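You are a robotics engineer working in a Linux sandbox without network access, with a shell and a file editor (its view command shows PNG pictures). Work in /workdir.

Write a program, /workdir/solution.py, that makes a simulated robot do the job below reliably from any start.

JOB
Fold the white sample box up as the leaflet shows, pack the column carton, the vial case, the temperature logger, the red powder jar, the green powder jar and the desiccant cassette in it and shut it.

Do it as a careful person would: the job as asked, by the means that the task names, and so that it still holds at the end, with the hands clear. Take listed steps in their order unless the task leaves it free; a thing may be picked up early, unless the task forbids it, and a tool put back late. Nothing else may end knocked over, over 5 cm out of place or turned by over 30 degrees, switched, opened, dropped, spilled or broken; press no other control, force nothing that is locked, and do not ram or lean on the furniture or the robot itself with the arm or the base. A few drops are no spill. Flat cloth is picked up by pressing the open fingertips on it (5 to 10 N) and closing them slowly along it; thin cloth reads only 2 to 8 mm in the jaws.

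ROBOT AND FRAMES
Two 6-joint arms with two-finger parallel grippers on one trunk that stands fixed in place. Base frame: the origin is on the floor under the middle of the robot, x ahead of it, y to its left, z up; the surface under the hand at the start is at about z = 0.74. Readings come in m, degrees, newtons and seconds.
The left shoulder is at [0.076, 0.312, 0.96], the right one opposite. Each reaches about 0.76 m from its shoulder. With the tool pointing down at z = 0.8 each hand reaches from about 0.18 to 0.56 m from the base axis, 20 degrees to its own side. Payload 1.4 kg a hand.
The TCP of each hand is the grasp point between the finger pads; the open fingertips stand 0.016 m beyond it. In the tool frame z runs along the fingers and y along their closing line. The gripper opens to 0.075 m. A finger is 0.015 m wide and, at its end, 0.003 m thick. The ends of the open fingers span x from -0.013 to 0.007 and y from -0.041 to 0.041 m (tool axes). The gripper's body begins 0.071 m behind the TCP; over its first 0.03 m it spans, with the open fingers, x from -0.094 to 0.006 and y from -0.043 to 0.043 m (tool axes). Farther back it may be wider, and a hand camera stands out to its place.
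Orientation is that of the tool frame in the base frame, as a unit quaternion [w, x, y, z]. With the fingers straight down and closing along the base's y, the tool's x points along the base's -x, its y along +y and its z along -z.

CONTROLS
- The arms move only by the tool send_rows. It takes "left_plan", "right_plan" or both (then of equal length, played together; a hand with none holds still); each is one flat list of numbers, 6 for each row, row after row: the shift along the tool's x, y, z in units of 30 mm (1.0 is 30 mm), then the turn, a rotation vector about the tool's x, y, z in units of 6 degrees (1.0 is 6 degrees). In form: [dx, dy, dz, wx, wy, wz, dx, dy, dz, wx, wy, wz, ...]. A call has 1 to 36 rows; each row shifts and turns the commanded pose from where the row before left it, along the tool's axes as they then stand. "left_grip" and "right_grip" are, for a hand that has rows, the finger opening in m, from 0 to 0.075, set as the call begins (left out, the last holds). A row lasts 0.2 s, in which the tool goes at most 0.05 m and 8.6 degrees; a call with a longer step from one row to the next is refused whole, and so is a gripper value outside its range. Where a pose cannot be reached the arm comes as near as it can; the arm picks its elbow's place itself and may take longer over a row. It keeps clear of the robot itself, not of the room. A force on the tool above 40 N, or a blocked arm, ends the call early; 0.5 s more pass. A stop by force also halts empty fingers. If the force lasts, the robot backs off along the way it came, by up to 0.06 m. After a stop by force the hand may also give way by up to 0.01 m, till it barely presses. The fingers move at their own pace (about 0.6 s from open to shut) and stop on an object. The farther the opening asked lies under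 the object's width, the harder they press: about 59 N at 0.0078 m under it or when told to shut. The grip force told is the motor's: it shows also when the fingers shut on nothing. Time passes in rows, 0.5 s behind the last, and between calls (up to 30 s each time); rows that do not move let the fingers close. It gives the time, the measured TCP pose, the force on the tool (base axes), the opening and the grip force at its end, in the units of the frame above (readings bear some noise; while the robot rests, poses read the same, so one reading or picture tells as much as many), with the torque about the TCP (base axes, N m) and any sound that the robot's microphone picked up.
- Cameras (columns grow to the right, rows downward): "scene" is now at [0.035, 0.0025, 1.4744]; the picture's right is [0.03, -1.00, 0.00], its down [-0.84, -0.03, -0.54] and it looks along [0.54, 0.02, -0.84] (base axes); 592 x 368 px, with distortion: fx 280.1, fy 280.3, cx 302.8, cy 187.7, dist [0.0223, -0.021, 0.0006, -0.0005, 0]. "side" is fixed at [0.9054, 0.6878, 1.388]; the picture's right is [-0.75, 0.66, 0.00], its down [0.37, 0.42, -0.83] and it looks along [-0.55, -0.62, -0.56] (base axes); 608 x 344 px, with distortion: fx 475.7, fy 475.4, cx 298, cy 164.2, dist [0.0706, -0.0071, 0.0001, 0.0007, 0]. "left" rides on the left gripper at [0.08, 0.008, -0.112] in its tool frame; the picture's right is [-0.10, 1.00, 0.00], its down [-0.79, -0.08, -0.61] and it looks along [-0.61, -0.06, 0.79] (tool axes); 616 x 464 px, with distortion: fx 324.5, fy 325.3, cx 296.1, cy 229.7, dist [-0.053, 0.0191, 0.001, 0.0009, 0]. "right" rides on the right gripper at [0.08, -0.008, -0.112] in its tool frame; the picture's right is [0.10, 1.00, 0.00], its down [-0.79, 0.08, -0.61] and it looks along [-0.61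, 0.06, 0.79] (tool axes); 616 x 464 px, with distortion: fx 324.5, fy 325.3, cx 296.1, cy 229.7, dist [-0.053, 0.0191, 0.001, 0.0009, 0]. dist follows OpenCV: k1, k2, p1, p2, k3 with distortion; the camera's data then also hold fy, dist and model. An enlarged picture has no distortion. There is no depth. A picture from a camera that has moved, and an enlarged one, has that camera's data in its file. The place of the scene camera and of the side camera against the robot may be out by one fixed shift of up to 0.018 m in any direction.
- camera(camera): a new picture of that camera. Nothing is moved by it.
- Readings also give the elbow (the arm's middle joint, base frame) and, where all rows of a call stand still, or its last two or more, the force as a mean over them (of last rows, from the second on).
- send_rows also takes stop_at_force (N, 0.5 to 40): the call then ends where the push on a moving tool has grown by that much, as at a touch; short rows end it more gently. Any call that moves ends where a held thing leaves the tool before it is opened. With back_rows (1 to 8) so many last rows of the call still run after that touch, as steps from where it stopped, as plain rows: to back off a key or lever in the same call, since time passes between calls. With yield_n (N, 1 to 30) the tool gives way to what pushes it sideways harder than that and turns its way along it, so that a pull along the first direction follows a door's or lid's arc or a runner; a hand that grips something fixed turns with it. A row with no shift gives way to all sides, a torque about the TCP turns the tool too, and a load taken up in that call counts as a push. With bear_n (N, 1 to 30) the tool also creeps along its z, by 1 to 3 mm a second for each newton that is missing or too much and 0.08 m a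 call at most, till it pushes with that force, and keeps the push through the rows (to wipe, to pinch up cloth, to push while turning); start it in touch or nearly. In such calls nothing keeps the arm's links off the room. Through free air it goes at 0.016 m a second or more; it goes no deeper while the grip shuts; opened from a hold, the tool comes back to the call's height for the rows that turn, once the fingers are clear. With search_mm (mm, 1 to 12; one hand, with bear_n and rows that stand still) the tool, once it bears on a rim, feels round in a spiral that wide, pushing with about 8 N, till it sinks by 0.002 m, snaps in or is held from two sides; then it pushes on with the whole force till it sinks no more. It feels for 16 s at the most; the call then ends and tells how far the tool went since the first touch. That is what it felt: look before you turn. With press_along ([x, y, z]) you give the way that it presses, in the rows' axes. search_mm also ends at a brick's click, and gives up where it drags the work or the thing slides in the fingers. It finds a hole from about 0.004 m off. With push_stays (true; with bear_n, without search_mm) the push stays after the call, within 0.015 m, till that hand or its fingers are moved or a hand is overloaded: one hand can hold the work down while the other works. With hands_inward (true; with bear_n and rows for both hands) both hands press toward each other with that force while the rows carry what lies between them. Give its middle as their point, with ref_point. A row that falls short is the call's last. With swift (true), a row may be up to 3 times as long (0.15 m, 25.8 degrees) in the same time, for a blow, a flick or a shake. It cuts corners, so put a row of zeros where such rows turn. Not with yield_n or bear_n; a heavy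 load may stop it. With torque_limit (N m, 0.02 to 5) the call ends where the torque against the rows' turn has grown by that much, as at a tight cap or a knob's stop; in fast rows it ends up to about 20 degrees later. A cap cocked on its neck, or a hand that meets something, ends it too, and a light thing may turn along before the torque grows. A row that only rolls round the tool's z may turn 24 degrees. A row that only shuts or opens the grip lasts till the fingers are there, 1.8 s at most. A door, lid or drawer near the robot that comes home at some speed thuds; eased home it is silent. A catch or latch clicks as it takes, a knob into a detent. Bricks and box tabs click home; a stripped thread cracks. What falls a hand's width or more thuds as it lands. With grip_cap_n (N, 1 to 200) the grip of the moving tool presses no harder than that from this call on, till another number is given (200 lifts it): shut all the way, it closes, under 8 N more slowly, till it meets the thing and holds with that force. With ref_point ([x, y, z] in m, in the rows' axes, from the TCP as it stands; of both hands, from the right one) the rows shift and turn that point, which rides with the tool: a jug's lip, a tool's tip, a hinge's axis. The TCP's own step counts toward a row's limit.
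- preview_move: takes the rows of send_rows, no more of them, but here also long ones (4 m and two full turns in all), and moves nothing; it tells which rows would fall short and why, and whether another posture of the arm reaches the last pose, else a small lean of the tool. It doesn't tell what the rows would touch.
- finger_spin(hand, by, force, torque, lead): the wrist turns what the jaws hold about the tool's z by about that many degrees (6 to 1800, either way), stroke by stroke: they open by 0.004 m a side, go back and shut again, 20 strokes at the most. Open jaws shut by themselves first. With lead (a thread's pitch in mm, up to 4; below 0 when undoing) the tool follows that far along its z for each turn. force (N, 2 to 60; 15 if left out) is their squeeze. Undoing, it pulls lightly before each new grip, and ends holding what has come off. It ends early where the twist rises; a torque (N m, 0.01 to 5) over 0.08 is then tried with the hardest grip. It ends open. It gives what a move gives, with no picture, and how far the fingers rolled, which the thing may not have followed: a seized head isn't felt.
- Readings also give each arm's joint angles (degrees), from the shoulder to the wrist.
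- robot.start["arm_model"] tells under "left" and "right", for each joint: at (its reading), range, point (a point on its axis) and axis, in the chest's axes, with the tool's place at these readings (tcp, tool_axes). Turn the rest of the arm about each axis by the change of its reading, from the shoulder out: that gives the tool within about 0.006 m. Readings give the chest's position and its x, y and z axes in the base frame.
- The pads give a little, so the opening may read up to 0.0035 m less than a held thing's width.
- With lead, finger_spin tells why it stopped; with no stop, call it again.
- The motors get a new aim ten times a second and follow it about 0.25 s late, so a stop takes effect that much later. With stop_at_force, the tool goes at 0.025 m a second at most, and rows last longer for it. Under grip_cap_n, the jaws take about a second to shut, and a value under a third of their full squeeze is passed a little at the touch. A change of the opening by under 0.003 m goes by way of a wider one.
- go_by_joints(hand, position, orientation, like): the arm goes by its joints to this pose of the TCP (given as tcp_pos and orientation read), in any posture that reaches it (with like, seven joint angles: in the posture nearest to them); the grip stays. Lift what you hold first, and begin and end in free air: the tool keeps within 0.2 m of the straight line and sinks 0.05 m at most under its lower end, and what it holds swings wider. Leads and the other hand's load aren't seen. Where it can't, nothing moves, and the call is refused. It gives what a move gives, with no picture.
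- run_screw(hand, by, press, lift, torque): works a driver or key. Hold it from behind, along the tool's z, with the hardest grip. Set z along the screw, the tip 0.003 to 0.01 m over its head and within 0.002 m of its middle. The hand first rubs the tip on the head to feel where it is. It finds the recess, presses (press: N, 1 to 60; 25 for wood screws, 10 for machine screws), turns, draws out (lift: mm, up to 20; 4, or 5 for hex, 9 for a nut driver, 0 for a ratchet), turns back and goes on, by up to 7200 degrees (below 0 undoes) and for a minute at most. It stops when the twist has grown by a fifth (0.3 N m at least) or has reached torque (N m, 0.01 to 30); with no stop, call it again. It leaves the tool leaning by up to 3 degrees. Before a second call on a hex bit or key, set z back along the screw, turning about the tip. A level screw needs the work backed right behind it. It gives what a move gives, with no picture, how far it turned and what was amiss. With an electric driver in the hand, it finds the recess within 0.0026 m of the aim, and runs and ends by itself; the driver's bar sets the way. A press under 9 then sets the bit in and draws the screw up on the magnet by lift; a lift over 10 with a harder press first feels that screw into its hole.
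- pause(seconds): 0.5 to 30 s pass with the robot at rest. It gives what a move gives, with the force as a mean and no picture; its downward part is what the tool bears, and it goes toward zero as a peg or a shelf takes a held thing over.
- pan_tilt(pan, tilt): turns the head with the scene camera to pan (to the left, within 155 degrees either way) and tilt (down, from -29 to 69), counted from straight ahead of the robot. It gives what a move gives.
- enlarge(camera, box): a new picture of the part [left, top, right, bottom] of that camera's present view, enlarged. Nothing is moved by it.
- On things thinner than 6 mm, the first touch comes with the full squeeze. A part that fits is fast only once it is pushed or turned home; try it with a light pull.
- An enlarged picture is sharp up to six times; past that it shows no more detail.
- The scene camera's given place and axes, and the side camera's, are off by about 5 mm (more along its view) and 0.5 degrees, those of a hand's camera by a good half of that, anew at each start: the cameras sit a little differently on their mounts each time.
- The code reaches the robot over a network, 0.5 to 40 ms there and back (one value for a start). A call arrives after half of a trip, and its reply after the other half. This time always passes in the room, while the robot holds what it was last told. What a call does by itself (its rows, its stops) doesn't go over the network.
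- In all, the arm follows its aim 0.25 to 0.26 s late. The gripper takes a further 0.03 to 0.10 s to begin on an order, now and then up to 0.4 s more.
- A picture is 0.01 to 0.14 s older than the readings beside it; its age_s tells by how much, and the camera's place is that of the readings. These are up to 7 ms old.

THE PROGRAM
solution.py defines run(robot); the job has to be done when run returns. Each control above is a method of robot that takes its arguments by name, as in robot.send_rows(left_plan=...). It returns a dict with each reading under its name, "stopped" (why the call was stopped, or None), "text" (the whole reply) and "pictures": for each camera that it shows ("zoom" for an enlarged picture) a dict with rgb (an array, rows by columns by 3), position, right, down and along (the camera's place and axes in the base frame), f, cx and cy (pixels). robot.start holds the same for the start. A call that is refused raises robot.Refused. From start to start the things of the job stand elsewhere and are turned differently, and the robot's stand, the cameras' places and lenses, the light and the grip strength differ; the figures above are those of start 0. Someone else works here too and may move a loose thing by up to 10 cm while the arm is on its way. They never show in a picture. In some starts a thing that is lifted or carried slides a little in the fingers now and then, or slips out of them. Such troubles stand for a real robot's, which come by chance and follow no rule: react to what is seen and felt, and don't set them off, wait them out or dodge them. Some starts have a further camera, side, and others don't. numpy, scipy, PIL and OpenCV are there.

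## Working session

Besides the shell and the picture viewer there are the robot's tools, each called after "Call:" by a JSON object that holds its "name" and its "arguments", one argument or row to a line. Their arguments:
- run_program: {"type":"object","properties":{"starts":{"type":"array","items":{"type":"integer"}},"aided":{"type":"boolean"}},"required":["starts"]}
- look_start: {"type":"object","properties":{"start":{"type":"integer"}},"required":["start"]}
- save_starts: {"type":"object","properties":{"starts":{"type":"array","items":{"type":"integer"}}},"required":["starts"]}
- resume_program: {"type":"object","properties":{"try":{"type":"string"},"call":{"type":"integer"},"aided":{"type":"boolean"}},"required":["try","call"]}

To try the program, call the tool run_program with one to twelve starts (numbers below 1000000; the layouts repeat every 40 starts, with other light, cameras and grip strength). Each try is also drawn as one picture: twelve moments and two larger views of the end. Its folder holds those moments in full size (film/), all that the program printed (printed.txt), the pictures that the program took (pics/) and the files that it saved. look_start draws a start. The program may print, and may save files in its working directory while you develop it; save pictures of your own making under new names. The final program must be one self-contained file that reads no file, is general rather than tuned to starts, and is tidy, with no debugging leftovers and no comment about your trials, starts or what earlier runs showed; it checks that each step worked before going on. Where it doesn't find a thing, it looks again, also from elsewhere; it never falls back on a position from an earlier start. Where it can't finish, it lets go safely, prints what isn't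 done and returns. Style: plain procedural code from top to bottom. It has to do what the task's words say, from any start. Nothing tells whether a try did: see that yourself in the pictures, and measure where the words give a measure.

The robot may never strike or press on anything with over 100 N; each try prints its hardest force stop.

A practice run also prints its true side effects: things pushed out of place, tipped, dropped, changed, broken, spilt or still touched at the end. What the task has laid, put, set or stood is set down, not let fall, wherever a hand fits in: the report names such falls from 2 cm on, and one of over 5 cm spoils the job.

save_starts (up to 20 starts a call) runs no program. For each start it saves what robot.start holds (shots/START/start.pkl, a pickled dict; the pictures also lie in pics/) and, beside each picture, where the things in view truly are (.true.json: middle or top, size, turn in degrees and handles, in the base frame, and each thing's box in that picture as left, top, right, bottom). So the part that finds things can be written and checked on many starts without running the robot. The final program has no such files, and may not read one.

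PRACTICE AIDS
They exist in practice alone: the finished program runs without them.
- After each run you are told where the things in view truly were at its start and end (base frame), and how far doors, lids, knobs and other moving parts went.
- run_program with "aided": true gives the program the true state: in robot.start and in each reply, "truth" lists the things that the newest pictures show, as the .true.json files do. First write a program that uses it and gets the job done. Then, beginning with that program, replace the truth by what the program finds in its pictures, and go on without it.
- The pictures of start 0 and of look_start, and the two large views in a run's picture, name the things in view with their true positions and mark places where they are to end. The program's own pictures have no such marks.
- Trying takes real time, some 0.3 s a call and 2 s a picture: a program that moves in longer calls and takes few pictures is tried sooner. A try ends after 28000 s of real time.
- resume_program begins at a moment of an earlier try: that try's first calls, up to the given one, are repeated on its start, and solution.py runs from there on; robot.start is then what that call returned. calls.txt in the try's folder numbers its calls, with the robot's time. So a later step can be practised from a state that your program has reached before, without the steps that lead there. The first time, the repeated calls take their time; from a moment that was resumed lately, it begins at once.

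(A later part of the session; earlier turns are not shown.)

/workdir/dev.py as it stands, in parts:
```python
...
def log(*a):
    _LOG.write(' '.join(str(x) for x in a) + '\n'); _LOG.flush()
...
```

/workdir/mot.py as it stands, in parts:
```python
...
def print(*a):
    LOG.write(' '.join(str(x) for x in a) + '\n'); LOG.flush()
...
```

```bash
cd /workdir && cat dev.py g.py brief.py mock.py
```

```text
# ================================================================ DEV ONLY
import pickle as _pk, time as _tm, os as _os, glob as _gl
np.set_printoptions(suppress=True, linewidth=200, precision=1)
_LOG = open('log.txt', 'w')
def log(*a):
    _LOG.write(' '.join(str(x) for x in a) + '\n'); _LOG.flush()
_SHORT = {'right side': 'nS', 'left side': 'fS', 'right front ear': 'nFE', 'left front ear': 'fFE', 'right back ear': 'nBE', 'left back ear': 'fBE', 'front wall': 'F', 'wall top': 'T', 'inner wall': 'I', 'back wall': 'B', 'lid': 'L', 'right lid wing': 'nW', 'left lid wing': 'fW', 'lid flap': 'LF'}
_DEV = dict(end=_tm.time() + 600, calls=0, truth=[], pics=0)
class _Proxy:
    def __init__(self, robot):
        self._r = robot; self.start = robot.start; self.Refused = robot.Refused
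        _DEV['truth'] = robot.start.get('truth') or []
    def __getattr__(self, name):
        f = getattr(self._r, name)
        def g(**kw):
            if _tm.time() > _DEV['end']: raise TimeoutError()
            try: r = f(**kw)
            except self.Refused as e:
                log('  REFUSED', name, e); raise
            finally: _DEV['calls'] += 1
            if r.get('truth'): _DEV['truth'] = r['truth']
            if name in ('send_rows', 'go_by_joints'):
                extra = [l for l in r['text'].split('\n') if not l.startswith(('stop', 't:', 'left_', 'right_', 'chest', 'head', 'left joints', 'right joints'))]
                if extra: log('  #%d TEXT' % _DEV['calls'], extra)
                if r['stopped']: log('  #%d STOP' % _DEV['calls'], r['stopped'][11:70], 'of', len(kw.get('right_plan') or kw.get('left_plan') or []) // 6)
            return r
        return g
def true_place():
    for t in _DEV['truth']:
        if t['name'] == 'white sample box':
            return vec(t['centre'][0] * 1000, t['centre'][1] * 1000, (t['yaw']) % 360 - 180)
def true_angles():
    known = state.setdefault('_angles', {k: 0.0 for k in _SHORT.values()})
    known.update({_SHORT[t['name'][17:]]: t['now'] for t in _DEV['truth'] if 'now' in t and t['name'][17:] in _SHORT})
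    return known
def tinfo():
    seen = [_SHORT.get(t['name'][17:]) for t in _DEV['truth']]
    out = ' '.join(('%s=%.0f' if kv[0] in seen else '%s~%.0f') % kv for kv in true_angles().items() if abs(kv[1]) > 0.6)
    for t in _DEV['truth']:
        if t['name'] == 'white sample box': out += ' box %s' % true_place() + (' tilt %s' % t['tilt'] if t['tilt'] else '')
    return out
def show(hand, tag='', local=(0, 0, 16)):
    c, B = box_pose(state['place']); p, R = where(hand); r = state['reply']; a = aim(hand)
    log('#%d' % _DEV['calls'], tag, hand[0], 'tip', B.T @ (p + R @ vec(*local) - c), 'lag', B.T @ (p - a[0]), B.T @ rotvec(R @ a[1].T), 'F', wrist_force(hand), 'o %.1f g %.0f |' % (opening(hand), r[hand + '_grip_force']), tinfo())
def checkpoint(name):
    name += '%d' % _DEV['calls']
    _pk.dump(({k: v for k, v in state.items() if k not in ('robot', 'reply')}, _DEV['calls']), open('ck_%s.pkl' % name, 'wb'))
    log('CHECKPOINT', name, 't', state['reply']['t'])
def restore(robot, run, name):
    s, _DEV['calls'] = _pk.load(open('/workdir/runs/%s/ck_%s.pkl' % (run, name), 'rb'))
    state['push'] = {h: np.zeros(6) for h in HANDS}; state.update(s); state['push'] = {h: np.resize(np.append(v, np.zeros(3)), 6) for h, v in state['push'].items()}; state['robot'] = robot; state['reply'] = robot.start; state.setdefault('clicks', 0)
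def snap(cam, pt=(0, 0, 0), half=150):
    c, B = box_pose(state['place']); P = c + B @ vec(*pt)
    if cam in HANDS: return state['robot'].camera(camera=cam)
    pts = P + np.array([[x, y, z] for x in (-1, 1) for y in (-1, 1) for z in (-0.3, 0.3)]) * half
    if cam == 'scene': return scene_view(pts)
    v = state['side']; q = project(v, pts); H, W = v['gray'].shape
    lo, hi = q.min(0), q.max(0); hw = min(max(hi[0] - lo[0], (hi[1] - lo[1]) * W / H) / 2 * 0.8, W / 2); hh = hw * H / W
    m = np.clip((lo + hi) / 2, (hw, hh), (W - hw, H - hh))
    return state['robot'].enlarge(camera='side', box=[int(m[0] - hw), int(m[1] - hh), int(m[0] + hw), int(m[1] + hh)])
def at(pt, R, local=(0, 0, 16)):
    c, B = box_pose(state['place']); R = B @ R
    return c + B @ vec(*pt) - R @ vec(*local), R
def tool(spin, lean=0, toward=0):
    """box-frame orientation: spin about z, then top of the tool leans `lean` deg toward azimuth `toward`"""
    return turn(vec(-sin(toward), cos(toward), 0) * lean) @ turn(Z * spin) @ DOWN
def margin(hand, pose): return inverse(hand, to_read(hand, pose))[1]
def bx(v): return box_pose(state['place'])[1] @ vec(*v)
def tip(hand, local=(0, 0, 16)):
    c, B = box_pose(state['place']); p, R = where(hand); return B.T @ (p + R @ vec(*local) - c)
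def wrist_force(hand):
    """sideways force that the tips exert, from the lag of the soft wrist joints (box axes)"""
    q = inverse(hand, reading(hand))[0]; dq = inverse(hand, state['command'][hand])[0] - q
    (p, R), pts, ax = chain(hand, q)
    J = np.cross(ax, (p + R @ Z * 16 - pts) / 1000); w = 1 / (np.radians(JOINT_LAG) * JOINT_STIFFNESS + 0.02)
    F = np.linalg.lstsq(J * w[:, None], np.radians(dq) * JOINT_STIFFNESS * w, rcond=None)[0]
    return box_pose(state['place'])[1].T @ F
_LONG = dict(nS='near wall', fS='far wall', nFE='near front ear', fFE='far front ear', nBE='near back ear', fBE='far back ear', F='front wall', T='wall top', I='inner wall', B='back wall', L='lid', nW='near wing', fW='far wing', LF='lid flap')
def sync():
    if true_place() is not None: state['place'] = true_place() + (0, 0.7, 0.3)
    state['angles'] = {_LONG[k]: v for k, v in true_angles().items()}
def _unused(): pass
def record(kind, view, **more):
    n = _DEV['calls']; _os.makedirs('looks', exist_ok=True)
    _pk.dump(dict(kind=kind, view={k: v for k, v in view.items() if k != 'gray'}, before=dict(place=state['place'], angles=dict(state['angles'])), truth=_DEV['truth'],
                  known=dict(true_angles()), hands={h: where(h) for h in HANDS}, **more), open('looks/%04d.pkl' % n, 'wb'))
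def sighted(view, place, names, found, angles, share):
    n = _DEV['calls']; _os.makedirs('looks', exist_ok=True)
    _pk.dump(dict(view={k: v for k, v in view.items() if k != 'gray'}, place=place, before=dict(state['angles']), names=names, found=found, angles=angles, truth=_DEV['truth']), open('looks/%04d.pkl' % n, 'wb'))
    short = {v: k for k, v in _LONG.items()}; tp = true_place()
    log('  look #%d t%.0f' % (n, state['reply']['t']), ' '.join('%s=%.0f' % (short[k], angles[k]) for k in names), '(%s)' % fresh(' '.join(short[k] for k in names)), found.round(), '%.2f' % share,
        '' if tp is None or norm((found - tp) * vec(1, 1, 3)) < 4 else 'ERR %s' % (found - tp))
def true_thing(name):
    for t in _DEV['truth']:
        if t['name'] == name: return dict(foot=vec(t['centre'][0], t['centre'][1], t['foot_top_z'][0]) * 1000, heading=t['yaw'], size=GOODS[name][0])
def spotted(name, view, best):
    t, f = true_thing(name), best[1]; hand = 'hand' in view
    err = None if not (t and f) else vec(*(f['foot'] - t['foot'])[:2], (f['heading'] - t['heading'] + 90) % 180 - 90 if 'jar' not in name else 0)
    if hand or not f or (err is not None and norm(err) > 5) or f['size'] != GOODS[name][0]:
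        _pk.dump(dict(view={k: v for k, v in view.items() if k != 'gray'}, name=name, truth=_DEV['truth'], place=state['place']), open('looks/t%04d%s.pkl' % (_DEV['calls'], name[:3]), 'wb'))
        log('  spot #%d' % _DEV['calls'], name[:5], 'hand' if hand else '', '%.1f' % best[0], err, f and f['size'] != GOODS[name][0] and 'SIDE' or '')
def peek(tag):
    log('  peek #%d' % _DEV['calls'], tag); _os.makedirs('looks', exist_ok=True); r = state['reply']
    for cam in ('side', 'scene'):
        if cam in state:
            v = snap(cam, (0, 40, 50), 130); cv2.imwrite('looks/p%04d_%s.png' % (_DEV['calls'], cam), (v['rgb'] if 'rgb' in v else v['pictures']['zoom']['rgb'])[..., ::-1])
def say(tag): log('  ', tag, fresh('B L LF'), (true_place() - state['place']).round() if true_place() is not None else '', 'R', tip('right')[1:].round(), 'L', tip('left')[1:].round())
_DEV['trace'] = False
def trace(crease, tag):
    if tag[:2] == '--': log(tag, 'side', crease['side'], 'a%.0f' % crease['angle'], 'room %.0f' % bite_room(crease), 'P%.0f' % state['most press']); return
    short = {v: k for k, v in _LONG.items()}
    log('     %s d%.0f o%.0f r%.0f' % (tag[:8], *bite_now(crease)), 'f%.0f g%.0f' % (norm(force('right')), state['reply']['right_grip_force']), fresh(short[crease['name']]), '' if true_place() is None else 'b%.0f' % ((true_place() - state['place'])[:2] @ crease['out'][:2]))
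def guarded(f):
    def run(robot):
        try: f(robot)
        except Exception as e:
            import traceback; log(traceback.format_exc()[-700:])
    return run
def fresh(keys):
    seen = [_SHORT.get(t['name'][17:]) for t in _DEV['truth']]; A = true_angles()
    return ' '.join('%s=%.0f' % (k, A[k]) for k in keys.split() if k in seen)
def hemlog(y, z):
    w = opening('left'); t = tip('left', (6, -w / 2, 16)); R = box_axes().T @ where('left')[1]
    log('#%d' % _DEV['calls'], 'goal %.0f,%.0f at %.0f,%.0f roll%.0f' % (y, z, t[1], t[2], atan2(-R[1, 2], -R[2, 2])), 'F', wrist_force('left').round(), 'o%.0f g%.0f' % (w, state['reply']['left_grip_force']), fresh('F T I nS fS nFE fFE'), (true_place() - state['place']).round() if true_place() is not None else '')
def earlog(side, end):
    log('   #%d' % _DEV['calls'], side, end, fresh('nS fS nFE fFE nBE fBE'), (true_place() - state['place']).round() if true_place() is not None else '')
def rlog(crease, tag):
    pin, w, roll = bite_now(crease)
    log('#%d' % _DEV['calls'], tag, 'd%.1f o%.1f r%.1f g%.0f' % (pin, w, roll, state['reply']['right_grip_force']), fresh('F T I nS fS nFE fFE'), (true_place() - state['place']).round() if true_place() is not None else '')
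def staged(robot, ck=None, first=0, last=99, until=0):
    robot = _Proxy(robot); t0 = _tm.time(); _DEV['end'] = until
    if ck: restore(robot, *ck)
    else:
        begin(robot)
        if 'side' in robot.start['pictures']: pic = robot.start['pictures']['side']; state['side'] = make_view(pic, given_pose(pic))
    for index, (name, step) in list(enumerate(STEPS))[first:last]:
        try: step()
        except TimeoutError:
            log('TIMEOUT in', name); return
        except Exception as e:
            import traceback
            log('TROUBLE', e, tinfo(), '' if isinstance(e, Trouble) else traceback.format_exc()[-900:]); checkpoint('trouble')
            if index == 0: return
            try: let_go_safely(); look()
            except TimeoutError: return
            except Exception as e: log('TROUBLE again', e)
        checkpoint('s%d_' % (index + 1)); log('   real %.0f cpu %.0f' % (_tm.time() - t0, _tm.process_time()))
    print('DONE')
run = guarded(run)
import sys,re,glob
run,stage=sys.argv[1],sys.argv[2]
for d in sorted(glob.glob('runs/%s_*'%run)):
    if len(sys.argv)>3 and d.split('start')[1] not in sys.argv[3:]: continue
    t=open(d+'/log.txt').read(); parts=re.split(r'CHECKPOINT s\d_.*\n.*\n',t); k=int(stage)-1
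    if k>=len(parts): continue
    out=[]
    for l in parts[k].split('\n'):
        m=re.match(r'  look #\d+ t\d+ (.*?) ?\((.*?)\) \[(.*?)\] (\S+)(.*)',l)
        if l.startswith('--'): out.append('|'+l.split()[4])
        elif m: out.append((m[1]+('(%s)'%m[2].split('=')[-1] if m[2] else '') if m[1] else '@'+','.join(x.rstrip('.') for x in m[3].split()))+(' ERR' if m[5].strip() else ''))
        elif 'STOP' in l: out.append('STOP'+('f' if 'force' in l else 'b'))
        elif l.startswith('     ') and out and re.search(r'[A-Z]=(-?\d+)',l):
            a=re.search(r'[A-Z]=(-?\d+)',l)[1]
            if out[-1].startswith('^'): out[-1]='^%d'%max(int(a),int(out[-1][1:]))
            else: out.append('^'+a)
    print(d[9:],' '.join(out))
exec(open('off.py').read())
import sys,time,collections
def log(*a):
    if '-v' in sys.argv: print(*a)
trace=rlog=hemlog=say=checkpoint=peek=sighted=spotted=lambda *a: None
wrist_force=true_place=lambda *a: 0
class Mock:
    class Refused(Exception): pass
    def __init__(s,start): s.start=start; s.r=dict(start); s.t=0; s.calls=0
    def pose(s,h):
        w,x,y,z=s.r[h+'_orientation']; return np.array(s.r[h+'_tcp_pos'])*1000,Rotation.from_quat([x,y,z,w]).as_matrix()
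    def put(s,h,p,R): s.r[h+'_tcp_pos']=list(p/1000); s.r[h+'_orientation']=list(np.roll(Rotation.from_matrix(R).as_quat(),1))
    def send_rows(s,**k):
        n=0; s.calls+=1
        for h in HANDS:
            if h+'_plan' in k:
                rows=np.reshape(k[h+'_plan'],(-1,6)); n=len(rows); assert 1<=n<=36,n
                p,R=s.cmd.get(h) or s.pose(h)
                for r in rows:
                    assert norm(r[:3])*30<=50 and norm(r[3:])*6<=8.6,(r,h)
                    p=p+R@r[:3]*30; R=R@turn(r[3:]*6)
                    m=inverse(h,(p,R))[1]
                    if m<0: s.bad[(s.stage,h,sys._getframe(3).f_code.co_name,sys._getframe(2).f_code.co_name)].append(round(m))
                s.cmd[h]=p,R
                # the arm stays where the load holds it
                tp=to_true(h,(p,R)); q=inverse(h,tp)[0]; g=q.copy()
                for _ in range(25): g=g+0.5*(q-inverse(h,loaded(h,forward(h,g),state['push'][h]))[0])
                pose=forward(h,g); tq=np.radians(q-g)*JOINT_STIFFNESS
                s.put(h,*to_read(h,forward(h,g+JOINT_GIVE*tq*0.93)))
                if h+'_grip' in k:
                    assert 0<=k[h+'_grip']<=0.075
                    s.r[h+'_opening']=max(k[h+'_grip'],s.floor(h)/1000)
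            else: assert h+'_grip' not in k
        s.t+=n*0.2+0.5; s.r.update(stopped=None,text=''); return dict(s.r)
    def floor(s,h):
        names=[f.function for f in __import__('inspect').stack(0)]
        return 52 if 'lift_flap' in names else s.held if h=='left' and 'pack' in names else 2.2
    def go_by_joints(s,**k): return dict(s.r)
def mock(st,edge):
    global look,glance,find_things,find_thing,hand_view,shift_box
    begin_off(st); r=Mock(state['robot'].start); r.cmd={}; r.bad=collections.defaultdict(list); r.stage=0; begin(r); park(*HANDS)
    T={t['name']:t for ff in glob.glob(f'shots/{st}/pics/*.true.json') for t in (lambda d:d if isinstance(d,list) else d.get('things',d))(json.load(open(ff)))}
    b=T['white sample box']; pl=state['place']=vec(b['centre'][0]*1e3,b['centre'][1]*1e3,b['yaw']%360-180); A=state['angles']={n:0 for n in PANELS}
    P=map_points(); ty=T['vial case']['centre'][1]*1e3-42
    other=(P[...,1]>ty-112)|((P[...,0]>edge+(345 if edge<200 else 395))&(P[...,1]>pl[1]-200))
    state['free']=cv2.distanceTransform(1-other.astype(np.uint8),cv2.DIST_L2,3)*4; state['table edge']=edge; state['shifts']=0
    things={n:dict(foot=vec(T[n]['centre'][0]*1e3,T[n]['centre'][1]*1e3,743),heading=T[n]['yaw'],size=GOODS[n][0]) for n in GOODS}
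    def look(*names,expected=None):
        park(*HANDS)
        if expected is not None: state['place']=expected+0.; log('   moved to',expected)
        if not names: return
        n=names[0]; a=A[n]
        if names==HEM:
            if a<40: A[n]=44
            else: A.update(zip(HEM,(89,85,94)))
        elif names[:2]==LID: A.update(zip(names,(42,10) if len(names)==2 else (90,90,90)))
        elif n.endswith(' ear'): A[n]=85
        elif n in ('inner wall','lid flap'): A[n]=15 if a<13 else 30 if a<20 else 66
        else: A[n]=15 if a<13 else 28 if a<20 else 70 if a<45 else 90
    glance=lambda *a: None
    find_things=lambda: things
    def find_thing(name,view,known): r.held=known[1]; f=things[name]; things[name]=dict(f,foot=on_box(*GOODS[name][1],3),heading=state['place'][2]+90); return f
    hand_view=lambda h: None
    r.held=0
    for i,(name,step) in list(enumerate(STEPS))[1:]:
        r.stage=i+1; t0,c0=r.t,time.time(); step(); print(st,name,'sim %.0f cpu %.0f'%(r.t-t0,time.time()-c0),state['place'].round(),state['shifts'])
    for k,v in r.bad.items(): print('   beyond',k,min(v),len(v))
for st,edge in eval(sys.argv[1]): mock(st,edge)
```

```bash
cd /workdir && python3 - <<'E'
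import re,glob
for s in (17,2,1):
    t=open('runs/083_start%d/log.txt'%s).read() if glob.glob('runs/083_start%d'%s) else ''
    parts=re.split(r'CHECKPOINT s\d_.*\n.*\n',t)
    if len(parts)>3: print('=====',s); print(parts[3][:5200])
E
ls runs | grep 083
```

```text
===== 17
-- inner wall side 1 a0 room 24 P25
     firm d15 o59 r-2 f27 g14 I=-0 b1
     roll d16 o57 r16 f24 g14 I=11 b-0
     roll d15 o42 r33 f24 g0 I=7 b-0
  look #208 t460 I=8 () [ 394. -199.    0.] 0.44 
-- inner wall side 1 a8 room 24 P25
     firm d10 o53 r-3 f28 g13 I=8 b0
     roll d11 o52 r15 f26 g13 I=22 b0
     roll d10 o49 r34 f25 g8 I=37 b0
  look #221 t485 I=16 () [ 394. -199.    0.] 0.44 
-- inner wall side 1 a16 room 24 P25
     roll d29 o66 r15 f23 g9 I=34 b1
     roll d26 o56 r30 f21 g8 I=58 b1
  look #233 t510 I=33 () [ 395. -200.    0.] 0.43 
-- inner wall side 1 a33 room 24 P25
     roll d33 o33 r13 f23 g0 I=84 b1
     roll d34 o31 r29 f26 g0 I=101 b0
     draw d33 o26 r30 f21 g0 I=113 b0
  look #246 t536 I=67 () [ 395. -198.    0.] 0.43 
-- front wall side 1 a0 room 28 P25
     firm d2 o48 r-3 f26 g13 F=1 b-6
     roll d3 o47 r15 f26 g14 F=18 b-7
     roll d5 o47 r34 f29 g13 F=37 b-7
  look #259 t561 F=16 () [ 396. -214.    0.] 0.42 
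-- front wall side 1 a16 room 29 P25
     roll d14 o60 r15 f21 g9 F=36 b-1
     roll d15 o58 r30 f25 g0 F=54 b-2
  look #271 t586 F=28 () [ 397. -223.    0.] 0.43 
     roll d20 o54 r14 f22 g7 F=57 b-0
     roll d19 o45 r32 f30 g0 F=81 b-2
#279 stand d19.4 o45.4 r32.4 g0 F=81 T=3 I=56 nS=84 fS=84 nFE=88 fFE=88 [ 1. -2.  1.]
  look #284 t615 F=44 T=29 I=32 () [ 399. -227.    1.] 0.43 
CHECKPOINT front284 t 615.4
     roll d30 o55 r15 f23 g0 F=71 b-0
     roll d32 o54 r33 f29 g0 F=86 b-0
#292 stand d31.8 o54.0 r32.5 g0 F=86 T=3 I=63 nS=84 fS=81 nFE=89 fFE=89 [-0. -0. -0.]
  look #293 t635  () [ 400. -228.    1.] 0.55 
#293 glance 53.6 d30.7 o54.0 r32.5 g0 F=86 T=3 I=63 nS=84 fS=81 nFE=89 fFE=89 [-1.  1.  0.]
#293 upright d30.7 o54.0 r32.5 g0 F=86 T=3 I=63 nS=84 fS=81 nFE=89 fFE=89 [-1.  1.  0.]
#298 goal 57,61 at 60,59 roll27 F [ 0. -1. -4.] o46 g0 F=86 T=7 I=88 nS=84 fS=81 nFE=89 fFE=89 [-1.  1.  0.]
#299 goal 57,53 at 60,52 roll28 F [-0. -0. -7.] o46 g2 F=86 T=8 I=98 nS=84 fS=81 nFE=89 fFE=89 [-1. -0.  0.]
#300 goal 60,43 at 60,49 roll29 F [-0.  3. -8.] o46 g3 F=88 T=8 I=101 nS=84 fS=82 nFE=89 fFE=90 [-1. -0.  0.]
  #301 STOP row 6 (left hand): the arm was blocked (hand on something o of 6
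#301 goal 65,36 at 50,54 roll33 F [0. 0. 0.] o46 g2 F=78 T=8 I=100 nS=84 fS=82 nFE=88 fFE=87 [ 2. -7.  0.]
  peek #301 hem
  look #309 t661 F=48 T=28 I=42 () [ 402. -244.    1.] 0.44 
  make room -14 [ 392. -200.    0.] 11
  shifted wall
  look #318 t684  () [ 392. -202.   -0.] 0.42 
CHECKPOINT front318 t 683.5
  #324 STOP row 8 (right hand): the held thing left the tool; the comma of 8
     stop d33 o58 r16 f1 g0 F=56 b-13
#324 stand d32.7 o57.8 r15.8 g0 F=56 T=4 I=60 nS=83 fS=79 nFE=85 fFE=86 [ -1. -13.  -1.]
  look #329 t705 F=48 T=28 I=36 () [ 392. -222.   -1.] 0.43 
CHECKPOINT front329 t 705.0
     roll d36 o58 r15 f22 g0 F=76 b0
     roll d37 o56 r34 f26 g0 F=91 b0
#337 stand d37.1 o55.8 r33.6 g0 F=91 T=4 I=64 nS=83 fS=77 nFE=97 fFE=94 [-0.  0. -1.]
  look #338 t725  () [ 392. -222.   -1.] 0.53 
#338 glance 59.2 d37.1 o55.8 r33.6 g0 F=91 T=4 I=64 nS=83 fS=77 nFE=97 fFE=94 [-0.  0. -1.]
#339 upright d37.0 o57.4 r34.4 g0 F=90 T=4 I=64 nS=83 fS=77 nFE=90 fFE=90 [-0.  0. -1.]
#344 goal 57,61 at 62,63 roll27 F [ 1. -3. -5.] o46 g0 F=90 T=4 I=76 nS=83 fS=77 nFE=90 fFE=91 [-0.  0. -1.]
#345 goal 57,53 at 61,58 roll27 F [ 0. -2. -9.] o46 g1 F=91 T=5 I=85 nS=83 fS=78 nFE=91 fFE=91 [ 0.  0. -1.]
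#346 goal 60,43 at 61,56 roll29 F [  0.  -1. -13.] o46 g2 F=91 T=6 I=89 nS=83 fS=78 nFE=92 fFE=91 [ 0.  0. -1.]
#347 goal 65,36 at 63,52 roll30 F [  1.   1. -14.] o46 g3 F=91 T=7 I=95 nS=83 fS=80 nFE=91 fFE=91 [0. 0. 0.]
  peek #347 hem
  look #354 t753 F=52 T=4 I=65 () [ 393. -228.   -1.] 0.43 
CHECKPOINT front354 t 753.0
     roll d38 o74 r16 f26 g10 F=75 b0
  #361 STOP row 9 (right hand): the held thing left the tool; the comma of 10
     stop d28 o62 r33 f1 g1 F=56 b-10
#361 stand d28.3 o62.4 r33.3 g1 F=56 T=4 I=61 nS=82 fS=78 nFE=85 fFE=86 [ -2. -10.  -1.]
  look #366 t780 F=52 T=2 I=62 (I=63) [ 392. -253.   -2.] 0.43 
  make room -17 [ 392. -200.    0.] 11
  shifted wall
  look #374 t802  () [ 390. -202.   -0.] 0.43 
CHECKPOINT front374 t 802.0
     roll d37 o57 r15 f23 g0 F=76 b0
     roll d37 o57 r34 f25 g0 F=90 b0
#382 stand d36.7 o56.7 r34.1 g0 F=90 T=4 I=64 nS=81 fS=77 nFE=90 fFE=91 [ 0.  0. -1.]
  look #383 t818  () [ 390. -202.   -1.] 0.68 
#383 glance 58.9 d36.6 o56.7 r34.1 g0 F=90 T=4 I=64 nS=81 fS=77 nFE=90 fFE=91 [-0.  0. -0.]
#384 upright d36.6 o56.7 r34.1 g0 F=90 T=4 I=64 nS=81 fS=77 nFE=90 fFE=91 [-0.  0. -0.]
#389 goal 57,61 at 63,62 roll27 F [ 1. -3. -5.] o46 g0 F=91 T=5 I=77 nS=81 fS=78 nFE=91 fFE=91 [-0.  0. -0.]
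#390 goal 57,53 at 63,57 roll27 F [ 0. -2. -9.] o46 g1 F=91 T=7 I=86 nS=81 fS=78 nFE=92 fFE=91 [-0.  0. -0.]
#391 goal 60,43 at 63,52 roll28 F [  0.  -0. -11.] o46 g2 F=91 T=8 I=95 nS=81 fS=80 nFE=92 fFE=91 [-0.  0. -0.]
#392 goal 65,36 at 64,49 roll30 F [  0.   2. -13.] o46 g3 F=90 T=8 I=100 nS=81 fS=80 nFE=91 fFE=91 [-0.  0. -0.]
#393 goal 72,30 at 65,50 roll25 F [  1.   3. -15.] o46 g4 F=89 T=9 I=100 nS=81 fS=80 nFE=90 fFE=89 [-0.  0. -0.]
  peek #393 hem
  look #400 t848 F=52 T=2 I=66 () [ 391. -208.   -1.] 0.43 
CHECKPOINT front400 t 848.0
     roll 
===== 1
-- inner wall side 1 a0 room 27 P25
     firm d14 o59 r-2 f27 g11 I=-0 b2
     roll d15 o58 r15 f24 g10 I=11 b2
     roll d13 o54 r34 f28 g7 I=22 b1
  look #210 t462 I=14 () [ 383. -216.    8.] 0.35 
-- inner wall side 1 a14 room 27 P25
     roll d24 o62 r15 f23 g12 I=20 b-1
     roll d23 o58 r30 f25 g5 I=32 b-2
  look #222 t486 I=22 () [ 383. -218.    8.] 0.35 
-- inner wall side 1 a22 room 27 P25
     roll d28 o63 r15 f25 g9 I=29 b1
     roll d25 o54 r31 f25 g8 I=50 b0
  look #234 t511 I=35 () [ 383. -218.    8.] 0.34 
-- inner wall side 1 a35 room 27 P25
     roll d32 o33 r13 f23 g0 I=68 b2
     roll d33 o32 r30 f26 g0 I=81 b2
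     draw d32 o25 r30 f22 g2 I=96 b2
  look #247 t536 I=71 () [ 383. -217.    8.] 0.34 
-- front wall side 1 a0 room 30 P25
     firm d0 o49 r-3 f27 g10 F=0 b-4
     roll d2 o48 r15 f27 g12 F=17 b-4
     roll d2 o48 r33 f30 g11 F=35 b-4
  #257 STOP row 2 (right hand): the force on the tool passed its limit  of 4
     stop d-5 o55 r37 f2 g1 F=6 b-19
  look #261 t562 F=10 () [ 392. -258.    9.] 0.35 
-- front wall side 1 a10 room 31 P18
     firm d5 o55 r-3 f20 g9 F=11 b0
     roll d3 o51 r16 f17 g14 F=30 b-1
     roll d3 o50 r34 f21 g11 F=47 b-1
  look #274 t586 F=24 () [ 395. -266.    9.] 0.35 
     roll d16 o59 r15 f18 g8 F=45 b1
     roll d12 o46 r33 f22 g6 F=60 b-10
#282 stand d12.5 o45.6 r33.4 g6 F=60 T=21 I=54 nS=85 fS=82 nFE=85 fFE=86 [  2. -10.   0.]
  look #287 t614 F=32 T=28 I=42 (I=54) [ 399. -279.    9.] 0.35 
     roll d20 o53 r15 f20 g8 F=61 b2
     roll d20 o47 r34 f25 g0 F=82 b-0
#295 stand d20.1 o47.0 r34.0 g0 F=82 T=18 I=48 nS=84 fS=78 nFE=88 fFE=87 [ 0. -0.  0.]
  look #300 t646 F=48 T=3 I=62 (I=49) [ 400. -281.    9.] 0.36 
  make room -30 [ 392. -200.    0.] 7
  shifted wall
  look #309 t670  () [ 394. -202.   -0.] 0.33 
CHECKPOINT front309 t 669.9
     roll d38 o57 r15 f23 g0 F=76 b0
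     roll d38 o56 r33 f26 g0 F=89 b0
#317 stand d38.1 o56.4 r33.4 g0 F=89 T=18 I=52 nS=83 fS=77 nFE=90 fFE=91 [-1.  0.  0.]
  look #318 t686  () [ 394. -203.   -0.] 0.42 
#318 glance 59.1 d37.1 o56.4 r33.4 g0 F=89 T=18 I=52 nS=83 fS=77 nFE=90 fFE=91 [-1.  1.  0.]
#319 upright d36.8 o58.6 r34.5 g0 F=87 T=17 I=52 nS=83 fS=76 nFE=89 fFE=91 [-1.  1.  0.]
#324 goal 57,61 at 61,65 roll27 F [ 1. -3. -6.] o46 g0 F=90 T=16 I=56 nS=83 fS=76 nFE=91 fFE=96 [-1.  0.  0.]
#325 goal 57,53 at 59,62 roll28 F [  1.  -3. -11.] o46 g1 F=92 T=15 I=63 nS=83 fS=77 nFE=101 fFE=98 [0. 0. 0.]
#326 goal 60,43 at 58,59 roll30 F [  1.  -1. -15.] o47 g2 F=92 T=15 I=68 nS=83 fS=77 nFE=104 fFE=99 [0. 0. 0.]
#327 goal 65,36 at 60,57 roll31 F [  2.   0. -16.] o47 g4 F=91 T=15 I=73 nS=83 fS=78 nFE=93 fFE=98 [0. 0. 0.]
  peek #327 hem
  look #334 t714 F=52 T=29 I=42 () [ 393. -209.    0.] 0.36 
CHECKPOINT front334 t 714.0
     roll d41 o74 r16 f24 g11 F=74 b-3
  #341 STOP row 9 (right hand): the held thing left the tool; the comma of 10
     stop d32 o65 r34 f2 g0 F=53 b-12
#341 stand d32.3 o65.1 r34.2 g0 F=53 T=17 I=52 nS=82 fS=77 nFE=86 fFE=87 [ -2. -12.  -1.]
  look #346 t741 F=48 T=5 I=66 () [ 393. -237.   -2.] 0.34 
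  make room -4 [ 392. -200.    0.] 7
  shifted wall
  look #356 t765  () [ 390. -200.   -0.] 0.33 
CHECKPOINT front356 t 764.6
     roll d38 o56 r15 f22 g0 F=77 b1
     roll d38 o56 r33 f27 g0 F=91 b1
#364 stand d37.7 o55.9 r33.4 g0 F=91 T=18 I=52 nS=82 fS=77 nFE=94 fFE=95 [-0.  2.  0.]
  look #365 t780  () [ 390. -200.   -0.] 0.39 
#365 glance 59.6 d37.7 o55.9 r33.4 g0 F=91 T=18 I=52 nS=82 fS=77 nFE=94 fFE=95 [-0.  2.  0.]
#366 upright d37.8 o58.3 r33.8 g0 F=88 T=18 I=52 nS=82 fS=76 nFE=89 fFE=92 [-0.  2.  0.]
#372 goal 57,61 at 61,65 roll27 F [ 1. -3. -6.] o46 g0 F=90 T=17 I=57 nS=82 fS=76 nFE=91 fFE=96 [-0.  0.  0.]
#373 goal 57,53 at 59,61 roll28 F [  1.  -3. -11.] o46 g1 F=91 T=16 I=65 nS=82 fS=77 nFE=96 fFE=97 [-0.  0.  0.]
#374 goal 60,43 at 60,58 roll29 F [  2.  -2. -15.] o47 g3 F=91 T=16 I=72 nS=82 fS=78 nFE=95 fFE=97 [0. 0. 0.]
#375 goal 65,36 at 59,56 roll31 F [  2.  -0. -17.] o47 g4 F=91 T=16 I=75 nS=82 fS=78 nFE=94 fFE=98 [0. 0. 0.]
  peek #375 hem
  look #382 t809 F=52 T=29 I=42 () [ 392. -207.   -0.] 0.37 
CHECKPOINT front382 t 809.0
     roll d43 o74 r15 f23 g10 F=74 b-3
  #389 STOP row 2 (right hand): the held thing left the tool; the comma of 10
     stop d33 o61 r17 f3 g0 F=54 b-11
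#389 stand d33.1 o60.8 r17.5 g0 F=54 T=17 I=47 nS=82 fS=76 nFE=85 fFE=87 [ -5. -11.  -1.]
  look #394 t834 F=52 T=26 I=38 () [ 388. -226.   -2.] 0.35 
CHECKPOINT front394 t 834.5
     roll d36 o56 r15 f23 g0 F=76 b0
     roll d36 o56 r34 f26 g0 F=90 b0
#402 stand d36.3 o55.9 r33.6 g0 F=90 T=17 I=52 nS=82 fS=76 nFE=90 fFE=95 [-2.  0. -0.]
  look #403 t855  () [ 388. -227.   -2.] 0.39 
#403 glance 58.1 d35.8 o55.9 r33.6 g0 F=90 T=17 I=52 nS=82 fS=76 nFE=90 fFE=95 [-2.  1. -0.]
#404 upright d35.8 o55.9 r33.6 g0 F=90 T=17 I=52 nS=82 fS=76 nFE=90 fFE=95 [-2.  1. -0.]
#409 goal 57,61 at 63,64 roll27 F [ 1. -4. -6.] o46 g0 F=91 T=18 I=55 nS=82 fS=76 nFE=94 fFE=97 [-2.  1. -0.]
#410 goal 57,53 at 61,61 roll28 F [  1.  -4. -11.] o46 g1 F=92 T=17 I=61 nS=82 fS=77 nFE=102 fFE=99 [-0.  1. -0.]
#411 goal 60,43 at 60,59 roll29 F [  1.  -3. -16.] o46 g3 F=92 T=17 I=65 nS=81 fS=77 nFE=104 fFE=100 [-0.  0. -0.]
  pee
083_start0
083_start1
083_start11
083_start12
083_start15
083_start17
083_start3
083_start4
083_start5
083_start6
083_start8
083_start9
```

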